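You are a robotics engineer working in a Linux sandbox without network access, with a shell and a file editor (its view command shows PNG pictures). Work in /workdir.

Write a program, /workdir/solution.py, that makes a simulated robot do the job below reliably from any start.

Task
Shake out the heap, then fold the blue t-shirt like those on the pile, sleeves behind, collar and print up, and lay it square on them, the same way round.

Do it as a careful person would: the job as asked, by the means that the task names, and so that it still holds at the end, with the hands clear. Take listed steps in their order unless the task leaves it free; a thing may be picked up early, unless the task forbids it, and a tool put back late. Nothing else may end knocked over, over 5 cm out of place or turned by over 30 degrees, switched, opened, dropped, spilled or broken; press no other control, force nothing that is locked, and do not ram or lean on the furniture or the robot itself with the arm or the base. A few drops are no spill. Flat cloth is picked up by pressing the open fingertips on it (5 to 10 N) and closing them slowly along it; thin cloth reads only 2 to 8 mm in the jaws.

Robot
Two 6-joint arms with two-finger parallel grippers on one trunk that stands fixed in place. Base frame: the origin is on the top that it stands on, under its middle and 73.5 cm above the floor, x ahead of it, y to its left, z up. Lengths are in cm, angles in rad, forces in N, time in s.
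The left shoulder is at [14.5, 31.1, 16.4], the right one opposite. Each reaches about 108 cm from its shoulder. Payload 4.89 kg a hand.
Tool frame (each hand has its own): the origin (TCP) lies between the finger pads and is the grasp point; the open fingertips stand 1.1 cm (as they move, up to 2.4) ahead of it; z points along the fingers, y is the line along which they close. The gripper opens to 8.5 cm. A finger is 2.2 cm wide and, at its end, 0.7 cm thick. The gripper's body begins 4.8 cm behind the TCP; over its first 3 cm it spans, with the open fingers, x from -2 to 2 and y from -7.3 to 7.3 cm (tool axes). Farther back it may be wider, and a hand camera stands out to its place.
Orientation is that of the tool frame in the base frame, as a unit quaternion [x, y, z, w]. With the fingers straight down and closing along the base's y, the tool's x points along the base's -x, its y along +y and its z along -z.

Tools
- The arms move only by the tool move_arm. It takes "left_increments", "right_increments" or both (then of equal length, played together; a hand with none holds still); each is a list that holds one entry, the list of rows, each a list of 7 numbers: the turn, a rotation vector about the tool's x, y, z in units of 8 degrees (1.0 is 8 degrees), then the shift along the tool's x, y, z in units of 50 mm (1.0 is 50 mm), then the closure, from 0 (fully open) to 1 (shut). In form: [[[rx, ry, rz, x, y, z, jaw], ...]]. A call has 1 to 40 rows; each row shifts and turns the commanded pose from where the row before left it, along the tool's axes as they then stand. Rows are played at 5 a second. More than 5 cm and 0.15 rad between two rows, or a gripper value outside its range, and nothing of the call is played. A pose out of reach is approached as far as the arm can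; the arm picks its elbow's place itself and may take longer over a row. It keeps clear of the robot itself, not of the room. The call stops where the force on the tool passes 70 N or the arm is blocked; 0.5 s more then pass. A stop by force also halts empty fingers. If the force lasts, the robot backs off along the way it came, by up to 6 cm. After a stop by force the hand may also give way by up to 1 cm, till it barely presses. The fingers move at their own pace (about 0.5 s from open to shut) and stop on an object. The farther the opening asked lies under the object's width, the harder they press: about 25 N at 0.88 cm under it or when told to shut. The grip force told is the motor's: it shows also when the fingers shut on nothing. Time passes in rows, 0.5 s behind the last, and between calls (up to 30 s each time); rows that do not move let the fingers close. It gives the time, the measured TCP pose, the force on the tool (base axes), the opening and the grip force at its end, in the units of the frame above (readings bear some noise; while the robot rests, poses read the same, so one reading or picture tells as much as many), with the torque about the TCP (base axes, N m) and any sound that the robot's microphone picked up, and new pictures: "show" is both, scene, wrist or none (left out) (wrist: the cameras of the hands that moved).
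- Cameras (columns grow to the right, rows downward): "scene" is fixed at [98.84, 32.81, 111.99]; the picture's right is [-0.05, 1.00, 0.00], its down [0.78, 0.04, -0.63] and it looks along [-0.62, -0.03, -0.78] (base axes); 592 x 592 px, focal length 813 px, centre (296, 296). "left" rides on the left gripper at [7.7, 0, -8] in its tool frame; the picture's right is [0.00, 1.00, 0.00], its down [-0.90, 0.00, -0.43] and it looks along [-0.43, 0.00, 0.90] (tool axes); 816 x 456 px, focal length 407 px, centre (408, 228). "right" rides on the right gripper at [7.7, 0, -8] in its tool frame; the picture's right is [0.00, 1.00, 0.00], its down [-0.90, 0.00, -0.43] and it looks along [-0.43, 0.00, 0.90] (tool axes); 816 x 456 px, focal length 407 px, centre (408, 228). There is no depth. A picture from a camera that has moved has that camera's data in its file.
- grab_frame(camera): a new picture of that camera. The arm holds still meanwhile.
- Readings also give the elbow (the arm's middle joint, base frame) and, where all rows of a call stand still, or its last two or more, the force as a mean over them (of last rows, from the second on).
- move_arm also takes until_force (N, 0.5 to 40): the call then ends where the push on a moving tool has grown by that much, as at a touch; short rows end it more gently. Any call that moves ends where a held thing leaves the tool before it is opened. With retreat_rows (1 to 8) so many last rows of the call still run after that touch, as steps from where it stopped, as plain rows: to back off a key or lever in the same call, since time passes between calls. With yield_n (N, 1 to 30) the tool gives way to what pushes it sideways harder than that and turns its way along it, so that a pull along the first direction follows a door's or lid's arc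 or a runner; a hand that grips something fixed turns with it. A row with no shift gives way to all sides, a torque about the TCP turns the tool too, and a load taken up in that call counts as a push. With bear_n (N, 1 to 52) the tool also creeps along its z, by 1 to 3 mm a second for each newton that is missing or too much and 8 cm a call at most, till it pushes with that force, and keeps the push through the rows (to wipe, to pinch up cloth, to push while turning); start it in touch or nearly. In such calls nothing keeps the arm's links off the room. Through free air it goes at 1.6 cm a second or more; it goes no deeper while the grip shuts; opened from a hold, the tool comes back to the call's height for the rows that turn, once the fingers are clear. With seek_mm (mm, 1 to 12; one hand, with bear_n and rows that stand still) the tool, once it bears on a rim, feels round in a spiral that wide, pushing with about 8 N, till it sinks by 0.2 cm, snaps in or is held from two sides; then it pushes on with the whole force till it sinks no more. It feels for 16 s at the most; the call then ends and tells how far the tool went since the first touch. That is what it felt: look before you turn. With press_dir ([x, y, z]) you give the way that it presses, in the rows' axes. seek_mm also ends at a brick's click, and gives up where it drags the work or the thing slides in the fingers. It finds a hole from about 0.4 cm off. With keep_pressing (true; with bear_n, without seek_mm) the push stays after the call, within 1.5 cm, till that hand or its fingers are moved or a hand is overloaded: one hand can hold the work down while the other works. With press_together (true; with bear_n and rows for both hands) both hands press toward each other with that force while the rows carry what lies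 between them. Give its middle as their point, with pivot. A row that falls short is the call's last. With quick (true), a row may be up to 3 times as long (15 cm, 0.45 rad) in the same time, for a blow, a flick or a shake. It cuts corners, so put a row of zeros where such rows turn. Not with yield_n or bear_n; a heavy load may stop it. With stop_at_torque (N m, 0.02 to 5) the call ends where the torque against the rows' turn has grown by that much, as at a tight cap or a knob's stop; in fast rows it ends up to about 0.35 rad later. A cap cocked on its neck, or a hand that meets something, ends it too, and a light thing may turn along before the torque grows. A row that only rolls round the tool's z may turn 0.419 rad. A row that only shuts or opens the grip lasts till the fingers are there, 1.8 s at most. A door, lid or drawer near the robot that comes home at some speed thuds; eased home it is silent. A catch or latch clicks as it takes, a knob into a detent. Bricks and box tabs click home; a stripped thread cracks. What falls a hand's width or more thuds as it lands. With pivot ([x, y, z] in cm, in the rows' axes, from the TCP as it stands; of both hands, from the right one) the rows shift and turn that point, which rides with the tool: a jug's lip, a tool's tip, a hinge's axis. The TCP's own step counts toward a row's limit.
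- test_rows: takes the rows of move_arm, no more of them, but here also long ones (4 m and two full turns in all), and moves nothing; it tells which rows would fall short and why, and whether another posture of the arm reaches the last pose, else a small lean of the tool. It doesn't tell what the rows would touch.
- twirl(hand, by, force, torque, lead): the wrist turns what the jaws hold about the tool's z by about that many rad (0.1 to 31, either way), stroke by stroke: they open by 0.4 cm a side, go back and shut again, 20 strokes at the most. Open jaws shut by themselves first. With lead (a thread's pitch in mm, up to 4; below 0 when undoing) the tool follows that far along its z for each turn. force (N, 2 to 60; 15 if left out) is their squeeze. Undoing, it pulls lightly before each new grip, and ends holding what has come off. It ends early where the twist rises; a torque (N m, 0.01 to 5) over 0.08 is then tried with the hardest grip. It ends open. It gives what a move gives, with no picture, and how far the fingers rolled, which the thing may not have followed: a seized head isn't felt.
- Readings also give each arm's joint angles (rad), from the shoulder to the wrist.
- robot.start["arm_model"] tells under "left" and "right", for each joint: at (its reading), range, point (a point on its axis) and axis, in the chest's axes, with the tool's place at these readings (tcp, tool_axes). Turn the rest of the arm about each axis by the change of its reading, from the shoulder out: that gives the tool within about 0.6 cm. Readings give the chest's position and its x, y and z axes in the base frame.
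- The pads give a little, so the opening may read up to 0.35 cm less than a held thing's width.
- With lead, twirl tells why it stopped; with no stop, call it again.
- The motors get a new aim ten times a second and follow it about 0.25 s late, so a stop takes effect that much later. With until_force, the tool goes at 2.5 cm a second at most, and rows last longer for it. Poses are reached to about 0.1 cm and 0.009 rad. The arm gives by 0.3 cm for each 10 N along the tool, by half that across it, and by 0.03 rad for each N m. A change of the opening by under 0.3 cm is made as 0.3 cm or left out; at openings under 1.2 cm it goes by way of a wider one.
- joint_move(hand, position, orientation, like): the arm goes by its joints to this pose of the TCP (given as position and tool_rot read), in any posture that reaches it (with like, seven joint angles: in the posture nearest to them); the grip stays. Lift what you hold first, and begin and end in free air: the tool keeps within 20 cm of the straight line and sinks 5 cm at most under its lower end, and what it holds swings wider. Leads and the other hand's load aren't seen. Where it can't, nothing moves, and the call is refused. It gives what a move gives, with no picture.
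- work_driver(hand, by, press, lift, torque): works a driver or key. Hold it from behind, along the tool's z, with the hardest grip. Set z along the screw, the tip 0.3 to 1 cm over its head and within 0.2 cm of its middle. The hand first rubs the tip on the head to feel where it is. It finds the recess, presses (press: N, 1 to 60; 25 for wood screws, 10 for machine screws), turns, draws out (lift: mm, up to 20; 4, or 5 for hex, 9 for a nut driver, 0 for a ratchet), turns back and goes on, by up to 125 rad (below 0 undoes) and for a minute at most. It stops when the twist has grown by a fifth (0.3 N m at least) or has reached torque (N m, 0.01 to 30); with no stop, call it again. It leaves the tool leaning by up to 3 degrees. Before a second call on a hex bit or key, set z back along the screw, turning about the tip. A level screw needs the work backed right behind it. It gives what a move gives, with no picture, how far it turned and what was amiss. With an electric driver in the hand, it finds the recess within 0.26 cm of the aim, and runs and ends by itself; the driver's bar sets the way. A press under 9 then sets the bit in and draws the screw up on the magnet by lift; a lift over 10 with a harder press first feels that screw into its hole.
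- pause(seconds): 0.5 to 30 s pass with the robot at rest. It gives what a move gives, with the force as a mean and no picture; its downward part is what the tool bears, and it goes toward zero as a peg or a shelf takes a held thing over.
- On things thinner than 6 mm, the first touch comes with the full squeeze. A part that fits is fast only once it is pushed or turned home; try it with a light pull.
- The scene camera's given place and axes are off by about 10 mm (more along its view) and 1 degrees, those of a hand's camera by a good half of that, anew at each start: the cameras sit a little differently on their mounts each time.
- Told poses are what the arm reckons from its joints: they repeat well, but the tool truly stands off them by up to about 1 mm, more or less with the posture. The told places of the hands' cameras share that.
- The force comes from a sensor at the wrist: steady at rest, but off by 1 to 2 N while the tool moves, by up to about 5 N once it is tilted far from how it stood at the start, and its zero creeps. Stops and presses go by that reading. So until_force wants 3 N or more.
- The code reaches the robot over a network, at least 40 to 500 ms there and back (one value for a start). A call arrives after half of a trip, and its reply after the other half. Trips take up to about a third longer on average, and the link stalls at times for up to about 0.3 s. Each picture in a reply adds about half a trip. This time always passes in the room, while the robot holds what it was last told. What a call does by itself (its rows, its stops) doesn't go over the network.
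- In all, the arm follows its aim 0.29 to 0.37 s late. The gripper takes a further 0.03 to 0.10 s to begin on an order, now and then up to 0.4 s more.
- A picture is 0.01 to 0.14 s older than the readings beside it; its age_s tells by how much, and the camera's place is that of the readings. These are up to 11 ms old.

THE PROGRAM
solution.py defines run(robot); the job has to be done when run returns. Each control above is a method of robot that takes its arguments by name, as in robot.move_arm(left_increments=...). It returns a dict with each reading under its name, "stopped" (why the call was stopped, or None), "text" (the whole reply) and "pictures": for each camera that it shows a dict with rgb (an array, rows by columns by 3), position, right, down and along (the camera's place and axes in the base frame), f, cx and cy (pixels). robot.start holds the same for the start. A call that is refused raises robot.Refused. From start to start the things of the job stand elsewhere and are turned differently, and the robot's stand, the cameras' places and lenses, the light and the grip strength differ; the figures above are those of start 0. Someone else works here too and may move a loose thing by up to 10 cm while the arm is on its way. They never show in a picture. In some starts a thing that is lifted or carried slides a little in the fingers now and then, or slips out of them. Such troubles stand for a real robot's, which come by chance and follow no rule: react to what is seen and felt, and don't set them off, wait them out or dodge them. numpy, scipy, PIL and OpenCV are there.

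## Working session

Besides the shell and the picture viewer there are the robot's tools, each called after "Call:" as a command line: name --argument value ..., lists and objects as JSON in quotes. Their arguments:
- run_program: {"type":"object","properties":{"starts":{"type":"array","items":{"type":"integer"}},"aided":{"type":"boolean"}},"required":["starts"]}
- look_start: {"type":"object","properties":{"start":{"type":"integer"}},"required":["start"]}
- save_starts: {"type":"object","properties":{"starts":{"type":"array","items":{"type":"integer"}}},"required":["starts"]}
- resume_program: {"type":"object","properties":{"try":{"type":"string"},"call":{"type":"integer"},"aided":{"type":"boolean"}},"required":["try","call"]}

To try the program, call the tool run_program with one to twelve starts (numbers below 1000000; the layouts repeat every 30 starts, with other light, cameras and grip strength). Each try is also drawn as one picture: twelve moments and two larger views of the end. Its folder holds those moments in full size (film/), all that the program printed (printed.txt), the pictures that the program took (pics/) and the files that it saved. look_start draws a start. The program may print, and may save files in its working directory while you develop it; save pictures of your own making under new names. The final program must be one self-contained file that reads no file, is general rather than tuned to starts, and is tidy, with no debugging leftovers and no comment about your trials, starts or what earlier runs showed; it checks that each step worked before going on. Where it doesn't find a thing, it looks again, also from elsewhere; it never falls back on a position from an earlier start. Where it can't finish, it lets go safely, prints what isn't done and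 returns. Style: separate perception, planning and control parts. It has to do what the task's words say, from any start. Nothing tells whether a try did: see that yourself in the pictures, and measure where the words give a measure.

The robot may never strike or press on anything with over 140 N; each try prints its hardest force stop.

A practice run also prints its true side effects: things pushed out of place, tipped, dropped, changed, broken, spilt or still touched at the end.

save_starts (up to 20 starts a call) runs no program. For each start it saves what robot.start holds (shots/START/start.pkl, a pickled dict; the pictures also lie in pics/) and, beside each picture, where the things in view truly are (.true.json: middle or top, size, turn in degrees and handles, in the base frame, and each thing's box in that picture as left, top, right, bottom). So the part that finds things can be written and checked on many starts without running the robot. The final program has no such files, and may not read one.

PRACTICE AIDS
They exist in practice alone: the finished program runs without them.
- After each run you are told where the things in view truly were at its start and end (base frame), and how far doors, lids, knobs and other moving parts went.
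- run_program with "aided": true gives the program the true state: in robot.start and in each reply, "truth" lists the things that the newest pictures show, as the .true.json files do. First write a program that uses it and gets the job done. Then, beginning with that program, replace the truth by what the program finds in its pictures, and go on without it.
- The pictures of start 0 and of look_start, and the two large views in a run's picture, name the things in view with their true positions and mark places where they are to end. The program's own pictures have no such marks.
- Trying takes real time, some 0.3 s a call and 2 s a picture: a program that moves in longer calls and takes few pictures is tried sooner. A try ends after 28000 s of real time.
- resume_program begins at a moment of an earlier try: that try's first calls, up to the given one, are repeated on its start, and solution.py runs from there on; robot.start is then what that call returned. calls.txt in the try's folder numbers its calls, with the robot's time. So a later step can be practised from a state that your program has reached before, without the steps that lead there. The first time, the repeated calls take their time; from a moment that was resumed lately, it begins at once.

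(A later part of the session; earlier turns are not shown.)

```bash
cd /workdir; cat dev/p3_plan.py dev/p4_ctl.py
```

```text
# ======================================================================================
# Planning: where to hold the shirt and how to lay it down
# ======================================================================================

WIDE_SPAN = 41.0                     # hands that get farther apart than this hold opposite ends
FOLD_GRIP = 5.0                      # an opening that gathers all layers of the halved shirt


@dataclass
class Hold:
    """A pinch for each hand, and the stations that the cloth then goes through."""
    left: np.ndarray
    right: np.ndarray
    stations: list
    opening: float = 3.0
    slack: float = 0.0
    span: float = None               # how far apart the hands will be, if not as they pinch
    cost: float = 0.0


@dataclass
class Lane:
    """The free stretch of table left of the pile, where the shirt is laid out."""
    y: float
    front: float
    beside_pile: float

    @staticmethod
    def beside(pile, room):
        free = max(pile.frame.origin[1] + 15, -12)
        return Lane(min(free + 21, 27), min(room.front, 53), free)

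    def outward(self, shift, depth, start, end, spare):
        """Stations that let cloth of that depth hang free, then lay it from x = start to x = end."""
        middle, inner, outer = (np.array([x, self.y + shift]) for x in (36.0, start, end))
        return [Station(middle, depth + spare + 5), Station(inner, depth + spare + 1),
                Station(inner, depth), Station(outer, 1.0)]

    def spreading(self, span):
        """Cloth held by opposite ends hangs less deep than otherwise."""
        depth, start = (33, 17) if span > WIDE_SPAN else (39, 13)
        return self.outward(0, depth, start, self.front - 3, 0)

    def flattening(self):
        """For the shirt held by its hem, which ends up over the table's edge."""
        return self.outward(-2, SHIRT_LENGTH, 12.5, self.front + 5.5, 3)

    def halving(self):
        """For the shirt held across its middle."""
        return self.outward(-1, SHIRT_LENGTH / 2 + 2, 20, self.front - 4.5, 4)

    def turning(self):
        """Lays the shirt held by its hem crosswise, so that the hands can then change corners."""
        end = max(self.beside_pile + 6, 8)
        return [Station(np.array([34.0, end + shift]), z, 0.0)
                for shift, z in ((22, SHIRT_LENGTH + 1), (22, 24), (0, 1))]


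def either_way(a, b, *details, **more):
    return [Hold(a, b, *details, **more), Hold(b, a, *details, **more)]


def spreading_holds(shirt, lane, ends=None, keep=None):
    """Holds that open a crumpled shirt further.

    With nothing known, they take the tips farthest apart. If it was just laid down by these ends, what hung
    lowest is a corner of the shirt: they take that, and the end to keep or else the one farther from it.
    """
    tips = shirt.tips()
    pairs = [(-0.5 * np.linalg.norm(a - b), a, b) for a, b in combinations(tips, 2)]
    if ends is not None and len(tips):
        depths = np.abs((tips - ends[0]) @ across(unit(ends[1] - ends[0])))
        apex = tips[np.argmax(depths)]
        if depths.max() > 9:
            outward = [unit(end - np.mean(ends, 0)) for end in ends]
            partners = [tips[np.argmax(tips @ way)] for way in outward]
            pairs += [(-40 - 5 * (k == keep) - 0.1 * np.linalg.norm(apex - tip), apex, tip)
                      for k, tip in enumerate(partners)]
    holds = []
    for cost, a, b in sorted(pairs, key=lambda pair: pair[0]):
        fresh = all(np.linalg.norm(a - hold.left) + np.linalg.norm(b - hold.right) > 4 for hold in holds)
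        if fresh and np.linalg.norm(a - b) > 14 and len(holds) < 10:
            holds += either_way(a, b, lane.spreading(WIDE_SPAN + 5), slack=60 * DEG, span=WIDE_SPAN + 5, cost=2 * cost)
    return holds


def hem_holds(shirt, hem, lane, left_near=None):
    """Holds at the hem's two corners; the left hand takes the one by left_near, if that is given."""
    a, b = hem
    along = unit(b - a)
    a, b = (shirt.nearest(corner + 1.5 * (across(along) + sign * along), 1.4) for corner, sign in ((a, 1), (b, -1)))
    holds = either_way(a, b, lane.flattening(), slack=45 * DEG)
    if left_near is None:
        return holds
    return [min(holds, key=lambda hold: np.linalg.norm(hold.left - left_near))]


def halving_holds(shirt, pile, lane):
    """The hold at both sides of the flat shirt, on the line where the pile's shirts are folded under."""
    down = pile.half[0] + 0.2
    left, right = (shirt.frame.outer([down, shirt.reach(down, 0, sign * SIDEWAYS) - 1.5 * sign]) for sign in (1, -1))
    return [Hold(left, right, lane.halving(), slack=15 * DEG)]


def stacking_holds(shirt, pile):
    """Holds along one side's fold line of the halved shirt, which then is laid on the pile in a zigzag.

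    The far side touches down first and the chest is laid back over it; the near side is drawn under at the end.
    """
    holds, half, top = [], pile.half[1], pile.top + 0.8
    for side in (1, -1):
        collar_end = max(-pile.half[0], shirt.reach(0, side * half, -DOWN)) + 2.0
        fold_end = shirt.reach(0, side * half, DOWN) - 1.8
        overhang = shirt.reach(0, 0, DOWN) - pile.half[0]
        middle = (collar_end + fold_end) / 2 - overhang / 2 - 1.0
        ends = [shirt.frame.outer([down, side * half]) for down in (collar_end, fold_end)]
        lifted = shirt.frame.outer([middle, side * (half - 8)])
        turning_z = top + 2 * half + 2.1 - FOLD_GRIP / 2
        zigzag = ((6, top + 37), (6, turning_z + 16), (-half, turning_z), (half - 0.3 * FOLD_GRIP, top + 1))
        for left, right, turn in ((*ends, np.pi), (*ends[::-1], 0.0)):
            stations = [Station(lifted, z, shirt.frame.angle + turn) for z in (26, top + 37)]
            stations += [Station(pile.frame.outer([middle, side * sideways]), z, pile.frame.angle + turn)
                         for sideways, z in zigzag]
            holds.append(Hold(left, right, stations, FOLD_GRIP, cost=0 if side == 1 else 4))
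    return holds


def just_lifted(poses):
    left, right = (poses[hand].point for hand in HANDS)
    return Station((left + right)[:2] / 2, 5, heading(left - right))


def thinned(path, most):
    return [path[k] for k in np.unique(np.linspace(0, len(path) - 1, most).round().astype(int))]


def choose_hold(planner, now, holds, can_play):
    """The cheapest hold that both hands can take and carry through its stations, and the hands' poses for it."""
    ways = []
    for hold in holds:
        line = heading(hold.left - hold.right)
        turn = abs(wrap(hold.stations[-1].angle - line))
        if turn < 135 * DEG:
            grips = {hand: Grip(at(point, 0), line, hold.slack, hold.opening)
                     for hand, point in zip(HANDS, (hold.left, hold.right))}
            ways += [(cost + hold.cost + 0.3 * turn, hold, poses) for cost, poses in planner.pinch_poses(grips)]
    for _, hold, poses in sorted(ways, key=lambda way: way[0])[:12]:
        try:
            approach = planner.travel(now, above(poses))
            carry = planner.route(poses, through(poses, [just_lifted(poses), *hold.stations], hold.span),
                                  hanging=True, **CAREFUL)
        except NoWay:
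            continue
        if can_play({hand: thinned(approach[hand], 13) + [poses[hand]] + thinned(carry[hand], 26) for hand in HANDS}):
            return hold, poses
    raise NoWay("no hold for both hands")


def choose_pinch(planner, points, z, partners):
    """The hand and pose for a pinch at the first of these points that either hand reaches well."""
    ways = []
    for (rank, point), hand, flip in product(enumerate(points), HANDS, (0, np.pi)):
        try:
            pose, cost = planner.pinch_pose(hand, Grip(at(point, z), 0.0, 90 * DEG), flip, partners[other(hand)])
        except NoWay:
            continue
        ways.append((cost + 0.5 * rank, hand, pose))
    if not ways:
        raise NoWay("neither hand reaches the shirt")
    return min(ways, key=lambda way: way[0])[1:]


def trailing(hand, lane):
    """Goals that let the shirt hang from one hand and then trail it out along the lane."""
    side = 1 if hand == "left" else -1
    points = (np.array([36.0, lane.y + side * shift, z]) for shift, z in ((0, 52), (-10, 44), (22, 1.5)))
    return [{hand: Pose(point, neutral_yaw(hand, point), np.zeros(2), 0.0, True)} for point in points]

# ======================================================================================
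# Control: moving the hands
# ======================================================================================

PRESS = 7.0                          # N, for pinching flat cloth


class Hands:
    """Plays planned paths on the robot and keeps track of what the hands do."""

    def __init__(self, robot, planner):
        self.robot, self.planner, self.readings = robot, planner, robot.start
        self.opening = {h: 0.0 if robot.start[f"{h}_width"] < 2 else robot.start[f"{h}_width"] for h in HANDS}

    def tool(self, hand):
        return np.array(self.readings[f"{hand}_position"], float), Rotation.from_quat(self.readings[f"{hand}_tool_rot"])

    def pose(self, hand):
        return Pose.of_tool(hand, *self.tool(hand), self.opening[hand])

    def poses(self):
        return {h: self.pose(h) for h in HANDS}

    def holds(self, hand):
        return self.opening[hand] == 0 and self.readings[f"{hand}_width"] > 0.07

    def rows(self, hand, path):
        place, rotation = self.tool(hand)
        rows = []
        for pose in path:
            turn = (rotation.inv() * pose.rotation()).as_rotvec() / (8 * DEG)
            shift = rotation.inv().apply(pose.tcp() - place) / 5
            closure = np.clip(1 - pose.opening / FULL_OPENING, 0, 1)
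            rows.append([float(v) for v in (*turn, *shift, closure)])
            place, rotation = pose.tcp(), pose.rotation()
        return rows

    def can_play(self, paths):
        """Whether the robot itself finds all rows of these paths within reach."""
        try:
            reply = self.robot.test_rows(**{f"{h}_increments": [self.rows(h, path)] for h, path in paths.items()})
        except self.robot.Refused:
            return True
        return "fall short" not in reply["text"]

    def play(self, paths, rest=0, exact=True, **options):
        """Plays rows of poses; unless the call is meant to end early, it has to arrive."""
        paths = {h: path + path[-1:] * rest for h, path in paths.items()}
        count = len(next(iter(paths.values())))
        for start in range(0, count, 38):
            part = {h: path[start:start + 38] for h, path in paths.items()}
            rows = {h: self.rows(h, path) for h, path in part.items()}
            longest = np.abs([[np.linalg.norm(r[:3]) * 8 * DEG / 0.15, np.linalg.norm(r[3:6])]
                              for hand_rows in rows.values() for r in hand_rows]).max()
            extra = {"quick": True} if longest > 0.995 else {}
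            try:
                self.readings = self.robot.move_arm(**{f"{h}_increments": [r] for h, r in rows.items()},
                                                    **options, **extra)
            except self.robot.Refused as refusal:
                raise NoWay(str(refusal))
            for hand, path in part.items():
                self.opening[hand] = path[-1].opening
            if exact:
                for hand, path in part.items():
                    if np.linalg.norm(self.tool(hand)[0] - path[-1].tcp()) > 1.5:
                        raise Setback(f"the {hand} hand fell short ({self.readings['stopped']})")

    def move(self, *stops, pace=CAREFUL, hanging=False, **options):
        self.play(self.planner.route(self.poses(), stops, hanging=hanging, **pace), **options)

    def travel(self, goals):
        self.play(self.planner.travel(self.poses(), goals))

    def untwist(self, hand):
        """Brings a wrist that stands the other way round into the usual posture."""
        if self.readings[f"{hand}_joint angles"][5] > 0:
            return
        pose = resting_pose(hand, self.opening[hand])
        joints = [float(v) for v in postures(hand, [pose])[0][0]]
        self.readings = self.robot.joint_move(hand=hand, position=[float(v) for v in pose.tcp()],
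                                              orientation=[float(v) for v in pose.rotation().as_quat()],
                                              like=joints[:2] + [0.0] + joints[2:])

    def pinch(self, poses):
        """Presses the open fingertips on the cloth and shuts them slowly along it."""
        self.travel(above(poses))
        self.move(above(poses, 0.5), pace=GENTLE, exact=False)
        paths = {h: [replace(self.pose(h), opening=p.opening * share) for share in (1, 1, 0.6, 0.3, 0, 0, 0, 0, 0, 0)]
                 for h, p in poses.items()}
        self.play(paths, exact=False, bear_n=PRESS)
        self.play({h: [self.pose(h).shifted(UP * 0.6)] for h in poses}, rest=3, exact=False)
        if not all(self.holds(h) for h in poses):
            raise Setback("a pinch came up empty")

    def let_go(self, hands=HANDS, opening=2.5):
        """Opens the fingers a little and draws them out along their own line."""
        paths = {}
        for hand in hands:
            pose = replace(self.pose(hand), opening=opening)
            back = -pose.rotation().apply(UP)
            paths[hand] = [pose, pose, pose.shifted(2 * back), pose.shifted(4 * back + UP * 2)]
        self.play(paths, exact=False)

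    def carry(self, stations, span=None, **options):
        """Takes the cloth that hangs from both hands through the stations."""
        self.move(*through(self.poses(), stations, span), hanging=True, **options)
        if not all(self.holds(h) for h in HANDS):
            raise Setback("the cloth slipped out of a hand")

    def span(self):
        return float(np.linalg.norm(self.pose("left").point - self.pose("right").point))

    def shake(self, hands):
        beats = [(3, 0, 7), (-3, 0, -5)] * 2 + [(0, 0, 0)]
        self.play({h: [self.pose(h).shifted(np.array(beat)) for beat in beats] for h in hands}, exact=False)
```

```bash
cd /workdir; cat dev/p5_job.py; echo ------; cat dev/dbg.py dev/lim.py dev/x3.py; echo -----; cat /tmp/t7.py; cat dev/fin2.py
```

```text
# ======================================================================================
# The job
# ======================================================================================

MOST_STEPS = 36
STEPS_TO_REFOLD = 12


@dataclass
class Laid:
    """How the shirt was last put down: by which step, from which two places, and which of them was a corner."""
    step: str = "nothing"
    ends: np.ndarray = None
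    corner: int = None


class Job:
    """Looks at the shirt, does the step that its state calls for, and so on until it lies on the pile."""

    def __init__(self, robot):
        self.robot = robot
        left = robot.start["left_position"][1]
        self.planner = Planner(Room(front=52.0, left=max(54.0, left + 6), back=BACK_LIMIT))
        self.hands = Hands(robot, self.planner)
        self.mount, self.pile, self.laid = np.zeros(6), None, Laid()

    @property
    def room(self):
        return self.planner.room

    @property
    def lane(self):
        return Lane.beside(self.pile, self.room)

    def parked(self, hand):
        y = 40.0 if hand == "left" else min(-45.0, self.pile.frame.origin[1] - 18 if self.pile else 0)
        return Pose(np.array([44.0, y, 46.0]), 0.0, np.zeros(2), 3.0)

    def picture(self, eye, target, yaw=0.0):
        """A picture from the left hand, with the right one out of the way."""
        parked = self.parked("right")
        self.hands.travel({"left": self.planner.viewpoint(eye, target, yaw, parked), "right": parked})
        return self.robot.grab_frame(camera="left")["pictures"]["left"]

    def top_view(self, data, z):
        return TopView(Picture(data, self.mount), z)

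    def over_table(self, y):
        return self.picture([self.room.front - 9, y, 62], [self.room.front - 11, y, 0])

    def over_pile(self, aside=(6, 0), yaw=0.0):
        middle = self.pile.frame.origin
        return self.picture(at(middle + aside, 42), at(middle, self.pile.top), yaw)

    def survey(self):
        """Finds the table's edges and the pile, and calibrates the left camera on the pile's print."""
        for hand in HANDS:
            self.hands.untwist(hand)
        for y in (20, 10, 28):
            table = self.over_table(y)
            room = find_room(self.top_view(table, 0))
            if room:
                self.planner.room = room
                break
        else:
            raise Setback("the table's edges were not found")
        for y in (-8, -30, 15, -50):
            pictures = [self.picture([44, 6, 58], [36, y, 0])]
            self.pile = find_pile(self.top_view(pictures[0], 4.0))
            if self.pile is None:
                continue
            pictures += [self.over_pile((0, 6), -60 * DEG), self.over_pile((10, 8), 60 * DEG), self.over_pile()]
            fit = calibrate(pictures, self.pile)
            if fit and fit[2] < 0.1:
                self.mount = fit[0]
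                self.pile = find_pile(self.top_view(pictures[-1], fit[1]))
                if self.pile:
                    self.planner.room = find_room(self.top_view(table, 0)) or room
                    return
        raise Setback("the pile was not found")

    def check_pile(self):
        """Finds the pile's print again, in case the pile was moved; tells whether it shows."""
        view = self.top_view(self.over_pile(), self.pile.top)
        match = match_print(self.pile.marks, view.marks(view.cloth() & self.pile.covers(CELLS, 11)))
        if match is None or len(match.pairs) < 6:
            return False
        self.pile = replace(self.pile, frame=match.frame)
        return True

    def look(self):
        """The shirt, seen from over the lane or elsewhere; a small heap is seen again from right above."""
        for shift in (0, 16, -16):
            shirt = find_shirt(self.top_view(self.over_table(self.lane.y + shift), 0.6), self.pile, self.room)
            if shirt is None:
                continue
            size = np.ptp(shirt.points, axis=0)
            if size.max() < 30 or shirt.cut.sum() > 3 * SCALE ** 2:
                height = np.clip(1.1 * size.max() + 14, 42, 62)
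                data = self.picture(at(shirt.centre + [0.15 * height, 0], height), at(shirt.centre + [4, 0], 0))
                shirt = find_shirt(self.top_view(data, 0.6), self.pile, self.room) or shirt
            return shirt
        return None

    def take(self, holds):
        """Pinches the best of the holds and lifts the shirt to its first station."""
        hold, poses = choose_hold(self.planner, self.hands.poses(), holds, self.hands.can_play)
        self.hands.pinch(poses)
        self.laid, span = Laid(), self.hands.span()
        self.hands.carry([just_lifted(self.hands.poses()), hold.stations[0]], span)
        return hold, span

    def put_down(self, step, stations, span, corner=None, pace=CAREFUL):
        self.hands.carry(stations, span, pace=pace)
        self.laid = Laid(step, np.array([self.hands.pose(hand).point[:2] for hand in HANDS]), corner)
        self.hands.let_go()

    def shake_out(self, shirt):
        """Takes the shirt by two tips, pulls it taut, shakes it and spreads it out."""
        ends = self.laid.ends if self.laid.step == "shaken out" else None
        hold, _ = self.take(spreading_holds(shirt, self.lane, ends, self.laid.corner))
        corner = None
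        if ends is not None:
            corner = int(np.argmax([np.linalg.norm(ends - point, axis=1).min() for point in (hold.left, hold.right)]))
        self.hands.carry(hold.stations[:1], 1.2 * SHIRT_LENGTH, exact=False, until_force=3)
        span = self.hands.span() - 1
        stations = self.lane.spreading(span)
        self.hands.carry(stations[:1], span)
        self.hands.shake(HANDS)
        self.put_down("shaken out", stations[1:], span, corner)

    def lay_flat(self, shirt, hem):
        """Shakes the shirt by its hem and lays it face up; if it would lie face down, lays it to change hands."""
        turned = self.laid.step == "turned"
        hold, span = self.take(hem_holds(shirt, hem, self.lane, self.laid.ends[1] if turned else None))
        self.hands.shake(HANDS)
        scene = Picture(self.robot.grab_frame(camera="scene")["pictures"]["scene"])
        if shows_print(scene, *(self.hands.pose(hand).point for hand in HANDS)):
            self.put_down("turned", self.lane.turning(), span)
        else:
            self.put_down("laid flat", hold.stations[1:], span + 0.7)

    def fold_in_half(self, shirt):
        """Lifts the flat shirt across its middle and lays it down with its lower half underneath."""
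        hold, span = self.take(halving_holds(shirt, self.pile, self.lane))
        self.put_down("halved", hold.stations[1:], span + 0.5)

    def fold_onto_pile(self, shirt):
        """Folds both sides and sleeves behind while it lays the halved shirt on the pile."""
        hold, span = self.take(stacking_holds(shirt, self.pile))
        self.hands.carry(hold.stations[1:3], span + 1, rest=10)
        self.hands.carry(hold.stations[3:5], span + 1, rest=2, pace=GENTLE)
        self.put_down("stacked", hold.stations[5:], span + 1, pace=GENTLE)

    def trail_out(self, hand):
        """Shakes the shirt that hangs from one hand, and trails it out along the lane."""
        self.hands.travel({other(hand): self.parked(other(hand))})
        stops = trailing(hand, self.lane)
        pose = self.hands.pose(hand)
        self.hands.move({hand: pose.shifted(UP * max(30 - pose.point[2], 0), free=True)}, stops[0])
        self.hands.shake([hand])
        self.hands.move(*stops[1:])
        self.hands.let_go([hand])
        self.laid = Laid("trailed out")

    def fetch(self, points, z=0.0):
        """Picks the shirt up with one hand at one of these points and brings it into the lane."""
        hand, pose = choose_pinch(self.planner, points, z, {hand: self.parked(hand) for hand in HANDS})
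        self.hands.travel({other(hand): self.parked(other(hand))})
        self.hands.pinch({hand: pose})
        self.trail_out(hand)

    def recover(self):
        """Empties the hands after a setback; a shirt that hangs from one is laid down first."""
        holding = [hand for hand in HANDS if self.hands.holds(hand)]
        if holding and self.hands.pose(holding[0]).point[2] > 8:
            self.hands.let_go([other(holding[0])])
            try:
                return self.trail_out(holding[0])
            except Setback:
                pass
        self.hands.let_go()

    def take_off_pile(self):
        """Brings the shirt back from the pile into the lane."""
        places = ((0, 0), (4, 0), (-4, 0), (0, 4), (0, -4))
        self.fetch([self.pile.frame.outer(place) for place in places], self.pile.top + 1)
        self.check_pile()

    def step(self):
        """Does what the shirt's state calls for."""
        last = self.laid.step
        if last == "halved" and not self.check_pile():
            raise Setback("the pile does not show")
        shirt = None if last == "stacked" else self.look()
        if shirt is None:
            return self.take_off_pile()
        hem = find_hem(shirt, self.room, last not in ("laid flat", "halved"), self.laid.ends if last == "turned" else None)
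        try:
            if last == "halved" and lies_halved(shirt, self.pile):
                self.fold_onto_pile(shirt)
            elif last == "laid flat" and lies_flat(shirt, self.pile):
                self.fold_in_half(shirt)
            elif hem:
                self.lay_flat(shirt, hem)
            else:
                self.shake_out(shirt)
        except NoWay:
            if any(self.hands.holds(hand) for hand in HANDS):
                raise
            self.fetch(sorted(shirt.tips(), key=lambda tip: -np.linalg.norm(tip - shirt.centre)))

    def work(self):
        self.survey()
        for steps_left in reversed(range(MOST_STEPS)):
            try:
                self.step()
            except Setback as setback:
                print(f"setback: {setback}")
                self.recover()
                continue
            print(f"shirt {self.laid.step}")
            if self.laid.step == "stacked":
                fault = fault_on_pile(self.top_view(self.over_pile(), self.pile.top + 1.8), self.pile)
                if fault is None:
                    return
                if steps_left < STEPS_TO_REFOLD:
                    raise Setback(f"the shirt is on the pile, but {fault}")
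                print(f"{fault}: folding it again")
        raise Setback("the shirt is not folded on the pile")


def run(robot):
    job = Job(robot)
    try:
        job.work()
    except Setback as setback:
        print(f"Not done: {setback}.")
------


# ---------------- dev only ----------------
import time, pickle
T0 = time.time(); LOG = []; DRY = False
def log(*a):
    LOG.append(' '.join(str(x) for x in a)); open('log.txt', 'w').write('\n'.join(LOG) + '\n')
class Spy:
    def __init__(s, robot): s.r = robot; s.start = robot.start; s.Refused = robot.Refused; s.n = 0; s.last = robot.start
    def __getattr__(s, name):
        def call(**kw):
            s.n += 1
            try: r = getattr(s.r, name)(**kw)
            except s.Refused as e:
                log(f'#{s.n} {name} REFUSED {e}'); raise
            s.last = r
            n = max([len(v[0]) for k, v in kw.items() if k.endswith('increments')] or [0])
            t = f"#{s.n} {name} {n} {[k if k != 'camera' else kw[k] for k in kw if not k.endswith('increments')]} t={r.get('time_s')} wall={time.time()-T0:.0f}"
            for h in HANDS:
                if h + '_position' in r: t += f" | {np.round(r[h+'_position'],1).tolist()} F{r[h+'_wrist_force']} w{r[h+'_width']} g{r[h+'_finger_force']}"
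            if name == 'test_rows': t = f"#{s.n} test {r['text'][:130]}"; r = dict(r)
            if r['stopped']: t += ' STOP ' + r['stopped'][:110]
            for k in r:
                if 'out of reach' in k: t += f' SHORT {k[:5]}: {r[k]}'
            for x in r.get('truth') or []:
                if x['name'] == 'blue t-shirt' and name == 'grab_frame': t += f"\n      own {x['own_corners']} neck {x['neck']} open {x['lies_open']} top {x['top_z']}"
            log(t)
            return r
        return call
SEEN = []
def _wrap(name, after):
    f = globals()[name]
    def g(*a, **k):
        r = f(*a, **k); after(r, *a, **k); return r
    globals()[name] = g
def _px(p): return (int((p[1]-CORNER[1])*SCALE), int((p[0]-CORNER[0])*SCALE))
def _save():
    if not DRY: cv2.imwrite(f'see{len(SEEN):02d}.png', SEEN[-1][0][50:330, SEEN[-1][1]-160:SEEN[-1][1]+160, ::-1])
def _hem(r, shirt, *a):
    m = np.ascontiguousarray(np.clip(shirt.view.rgb*(170/np.median(shirt.view.rgb[shirt.mask][:, 2])), 0, 255).astype(np.uint8))
    m[grown(shirt.mask, 0.2) & ~shirt.mask] = (255, 255, 255)
    if r: cv2.line(m, _px(r[0]), _px(r[1]), (255, 0, 255), 1)
    SEEN.append((m, int(np.clip(_px(shirt.centre)[0], 160, 620)))); _save()
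    log('SEE', len(SEEN), 'area', round(shirt.area), 'hem', r and np.round(r, 1).tolist(), 'frame', shirt.frame and (shirt.frame.origin.round(1).tolist(), round(shirt.frame.angle/DEG, 1)))
_wrap('find_hem', _hem)
def _hold(r, *a):
    log('HOLD', {h: (x.point[:2].round(1).tolist(), round(x.yaw/DEG), (x.lean/DEG).round().tolist()) for h, x in r[1].items()})
    for h, x in r[1].items():
        d = direction(x.yaw+np.pi/2)*x.opening/2; cv2.line(SEEN[-1][0], _px(x.point[:2]-d), _px(x.point[:2]+d), (255, 0, 0) if h == 'left' else (0, 255, 0), 2)
    _save()
_wrap('choose_hold', _hold)
_wrap('calibrate', lambda r, *a: log('CAL', r))
_wrap('shows_print', lambda r, *a: log('PRINT', r))
_wrap('lies_flat', lambda r, *a: log('FLAT', r))
_wrap('fault_on_pile', lambda r, *a: log('FAULT', r))
_wrap('lies_halved', lambda r, *a: log('HALVED', r))
def finale(job):
    if DRY or job.pile is None: return
    pickle.dump(dict(mount=job.mount, origin=job.pile.frame.origin, angle=job.pile.frame.angle, half=job.pile.half, top=job.pile.top, marks=job.pile.marks), open('state.pkl', 'wb'))
    job.over_pile(); c = job.pile.frame.origin
    job.picture(at(c+[20, 24], 24), at(c, 4), 0.6)
def run(robot):
    job = Job(Spy(robot))
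    try:
        try: job.work()
        except Setback as e: print('Not done:', e)
        log('ROOM', job.room, job.pile); finale(job)
    except Exception as e:
        import traceback; log(traceback.format_exc()); print('CRASH', traceback.format_exc()[-500:])
MOST_STEPS = 9


_finale = finale
def finale(job):
    _finale(job)
    if DRY or job.laid.step != 'stacked': return
    pile = job.pile; side = -np.sign(pile.frame.inner(job.laid.ends.mean(0))[1])
    for down in (5.5, -5.5):
        grip = Grip(at(pile.frame.outer([down, side*(pile.half[1]-2.0)]), pile.top+3.5), pile.frame.angle+np.pi/2, 0, 5.5)
        ways = []
        for h, flip in product(HANDS, (0, np.pi)):
            try: p, c = job.planner.pinch_pose(h, grip, flip, job.parked(other(h))); ways.append((c, h, p))
            except NoWay: pass
        _, h, p = min(ways, key=lambda w: w[0])
        job.hands.travel({h: p, other(h): job.parked(other(h))})
        job.hands.move({h: p.shifted(-UP*5.5)}, pace=dict(step=0.5, turn=0.1), exact=False, until_force=4)
        job.hands.move({h: p.shifted(UP*2)})
    job.hands.travel({h: job.parked(h)})
    _finale(job)
-----
import sys,time; sys.path.insert(0,'/workdir/dev')
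from looks import *
def relief(pics,pile,zs):
    G=np.stack(np.mgrid[-14*10:14*10,-13*10:13*10],-1)/10; P=pile.frame.outer(G); sc=[]
    for z in zs:
        T=[]
        for p in pics:
            g=np.log(p.redrawn(np.dstack([P,np.full(P.shape[:2],z)]))[0].sum(-1)+20)
            g=cv2.GaussianBlur(g,(0,0),0.8)-cv2.GaussianBlur(g,(0,0),4)
            T.append(g/np.sqrt(cv2.GaussianBlur(g*g,(0,0),4)+1e-5))
        sc.append(cv2.GaussianBlur(sum(a*b for a,b in combinations(T,2))/3,(0,0),5))
    sc=np.array(sc); return zs[sc.argmax(0)],sc.max(0)
ims=[]
for k in (33,36,45,46,47,50,51,57):
    d=f'runs/021_start{k}'; mount,pile=state(d); fs=sorted(glob.glob(d+'/pics/*_left.png'))
    pics=[Picture(load(f),mount) for f in fs[3:6]]; t=time.time()
    h,s=relief(pics,pile,np.arange(-1,11,0.25)); print(k,pile.top,np.percentile(h[60:220,60:200],[1,10,50,90,99]),np.median(s[60:220,60:200]).round(2),time.time()-t)
    ims.append(cv2.applyColorMap(np.clip(h*24,0,255).astype('u1'),cv2.COLORMAP_TURBO)[...,::-1])
sheet(ims,8)
#!/usr/bin/env python3
"""fin2.py out run [starts]: the end on the pile in the pile's frame (true outline in yellow), and the oblique view"""
import sys,os,glob,json,pickle; sys.path.insert(0,os.path.dirname(__file__))
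from cam import load
from lib import *
def runs(run,ks): return [f'/workdir/runs/{run}_start{k}' for k in ks] or sorted(glob.glob(f'/workdir/runs/{run}_start*'),key=lambda d:int(d.split('start')[1]))
def state(d):
    s=pickle.load(open(d+'/state.pkl','rb')); return s['mount'],Pile(Frame(s['origin'],s['angle']),s['half'],s['top'],s['marks'] if s['marks'].shape[1]>3 else np.column_stack([s['marks'],np.ones(9)]))
def pileview(p,pile,z=6.5,s=10):
    G=np.stack(np.mgrid[-16*s:16*s,-15*s:15*s],-1)/s
    m,_=p.redrawn(np.dstack([pile.frame.outer(G),np.full(G.shape[:2],z)]))
    m=np.ascontiguousarray(np.clip(m*(170/np.median(m[100:220,100:200,2])),0,255).astype('u1'))
    cv2.rectangle(m,(round((15-9.45)*s),round((16-11.85)*s)),(round((15+9.45)*s),round((16+11.05)*s)),(255,255,0),1); return m
if __name__=='__main__':
    out,run=sys.argv[1:3]; ims=[]
    for d in runs(run,sys.argv[3:]):
        if not os.path.exists(d+'/state.pkl'): continue
        mount,pile=state(d); fs=sorted(glob.glob(d+'/pics/*_left.png')); fs=fs[:-2] if os.environ.get('B') and 'CRASH' not in open(d+'/printed.txt').read() else fs; m=pileview(Picture(load(fs[-2]),mount),pile); k=d.split('start')[1]
        cv2.putText(m,k,(4,16),0,0.6,(0,0,0),3);cv2.putText(m,k,(4,16),0,0.6,(255,255,255),1)
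        o=load(fs[-1])['rgb'][110:350,228:588].astype('f4'); o=np.clip(o*170/np.median(o[90:130,140:220,2]),0,255).astype('u1'); ims.append(np.vstack([m,cv2.resize(o,(300,200),interpolation=cv2.INTER_AREA)]))
    c=min(6,len(ims))
    while len(ims)%c: ims.append(ims[0]*0)
    cv2.imwrite(out,np.vstack([np.hstack(ims[i:i+c]) for i in range(0,len(ims),c)])[:,:,::-1])
```

```bash
cd /workdir; B=1 python3 dev/fin2.py pics/b21.png 021 && python3 dev/fin2.py pics/a21.png 021 && echo ok; ls runs/021_start33 runs/021_start33/*/ | head -70; tail -30 runs/021_start33/log.txt | cut -c1-260
```

```text
ok
runs/021_start33:
calls.txt
film
film.png
log.txt
pics
printed.txt
see01.png
see02.png
see03.png
see04.png
see05.png
solution.py
state.pkl

runs/021_start33/film/:
00_0s.png
01_17s.png
02_28s.png
03_47s.png
04_64s.png
05_78s.png
06_89s.png
07_106s.png
08_128s.png
09_158s.png
10_179s.png
11_204s.png

runs/021_start33/pics/:
000_left.json
000_left.png
000_right.json
000_right.png
000_scene.json
000_scene.png
002_left.json
002_left.png
004_left.json
004_left.png
007_left.json
007_left.png
009_left.json
009_left.png
011_left.json
011_left.png
014_left.json
014_left.png
017_left.json
017_left.png
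035_left.json
035_left.png
048_scene.json
048_scene.png
054_left.json
054_left.png
065_scene.json
065_scene.png
070_left.json
070_left.png
083_left.json
083_left.png
086_left.json
086_left.png
101_left.json
101_left.png
103_left.json
103_left.png
105_left.json
105_left.png
      own [[20.1, -10.0, 4.9], [19.9, -2.9, 4.9], [30.7, -9.6, 6.0], [29.8, -6.1, 4.8]] neck [21.2, -9.0, 6.5] open 0.27 top 9.5
FAULT None
ROOM Room(front=52.8, left=72.6, back=-24.0) Pile(frame=Frame(origin=array([30.91119451, -7.58958387]), angle=0.10506323553602168), half=array([10.88036584,  9.0727247 ]), top=4.432762944194634, marks=array([[-0.8084657 , -4.40632406,  1.43048038,  6.2       ]
       [ 6.56422215, -0.13243883,  1.38102505,  6.        ],
       [ 2.85534137,  3.91265123,  1.33314916,  5.96      ],
       [ 6.56587552, -4.36215703,  0.86308646,  4.8       ],
       [ 2.82463523, -0.15924733,  0.91999858,  4.56      ],
       [-0.74032083,  3.91604545,  0.88374799,  4.56      ],
       [ 2.78887012, -4.36811537,  0.70880991,  4.08      ],
       [-0.91165248, -0.12404685,  0.7519557 ,  3.92      ],
       [ 6.52088656,  3.97915248,  0.73817011,  3.88      ]]))
#77 move_arm 1 [] t=183.2 wall=2004 | [38.7, -7.6, 31.0] F[-1.3, -1.3, -0.7] w8.51 g0.0 | [44.0, -45.0, 48.3] F[0.5, 0.1, 0.7] w2.96 g0.0
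#78 grab_frame 0 ['left'] t=None wall=2005
      own [[20.1, -10.0, 4.9], [19.9, -2.9, 4.9], [30.7, -9.6, 6.0], [29.8, -6.1, 4.8]] neck [21.2, -9.0, 6.5] open 0.27 top 9.5
#79 move_arm 4 ['quick'] t=185.3 wall=2008 | [47.5, 9.8, 15.6] F[-2.1, -2.9, -0.5] w8.51 g0.0 | [44.0, -45.0, 48.3] F[0.5, -0.1, 0.5] w2.96 g0.0
#80 grab_frame 0 ['left'] t=None wall=2009
      own [[20.1, -10.0, 4.9], [19.9, -2.9, 4.9], [30.7, -9.6, 6.0], [29.8, -6.1, 4.8]] neck [21.2, -9.0, 6.5] open 0.27 top 9.5
#81 move_arm 9 ['quick'] t=188.3 wall=2017 | [37.0, -14.0, 10.2] F[-0.8, -0.3, -0.3] w5.53 g0.1 | [44.0, -45.0, 48.3] F[0.8, -0.3, 0.3] w2.96 g0.1
#82 move_arm 11 ['until_force'] t=190.5 wall=2052 | [37.1, -14.1, 7.9] F[0.0, -0.8, 1.6] w5.53 g0.9 | [44.0, -45.0, 48.3] F[0.6, 0.0, 0.4] w2.96 g0.0 STOP stopped in row 7 (left hand): the force on the tool changed by as much as was asked; the commanded pose n
#83 move_arm 1 [] t=191.6 wall=2068 | [37.1, -14.0, 12.1] F[0.0, 0.0, -0.8] w5.53 g0.0 | [44.0, -45.0, 48.3] F[0.8, -0.3, 0.1] w2.96 g0.0
#84 move_arm 4 ['quick'] t=193.3 wall=2074 | [26.1, -15.2, 10.4] F[0.6, -0.7, -0.7] w5.53 g0.0 | [44.0, -45.0, 48.3] F[0.6, 0.2, 0.0] w2.96 g0.1
#85 move_arm 12 ['until_force'] t=195.7 wall=2099 | [26.2, -15.3, 7.9] F[0.3, -0.3, 2.3] w5.53 g0.3 | [44.0, -45.0, 48.3] F[0.8, -0.1, 0.1] w2.96 g0.1 STOP stopped in row 8 (left hand): the force on the tool changed by as much as was asked; the commanded pose 
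#86 move_arm 1 [] t=196.8 wall=2116 | [26.2, -15.2, 12.1] F[0.1, -0.1, -1.0] w5.53 g0.1 | [44.0, -45.0, 48.3] F[0.8, -0.2, 0.2] w2.96 g0.0
#87 move_arm 10 ['quick'] t=199.7 wall=2124 | [44.2, 39.9, 48.3] F[-0.1, 0.3, -0.2] w3.04 g0.0 | [44.0, -45.0, 48.3] F[0.7, -0.2, 0.1] w2.96 g0.0
#88 move_arm 7 ['quick'] t=202.0 wall=2128 | [38.7, -7.5, 31.1] F[-0.7, -1.7, -0.1] w8.51 g0.1 | [44.0, -45.0, 48.3] F[0.3, 0.1, 0.4] w2.96 g0.1
#89 grab_frame 0 ['left'] t=None wall=2129
      own [[20.2, -10.0, 4.9], [19.9, -2.9, 4.9], [30.7, -9.5, 6.0], [29.7, -6.1, 4.8]] neck [21.4, -9.6, 6.6] open 0.27 top 9.1
#90 move_arm 4 ['quick'] t=204.0 wall=2132 | [47.4, 9.7, 15.6] F[-2.4, -2.6, -0.6] w8.51 g0.0 | [44.0, -45.0, 48.3] F[0.5, 0.0, 0.0] w2.96 g0.0
#91 grab_frame 0 ['left'] t=None wall=2134
      own [[20.2, -10.0, 4.9], [19.9, -2.9, 4.9], [30.7, -9.5, 6.0], [29.7, -6.1, 4.8]] neck [21.4, -9.6, 6.6] open 0.27 top 9.1
```

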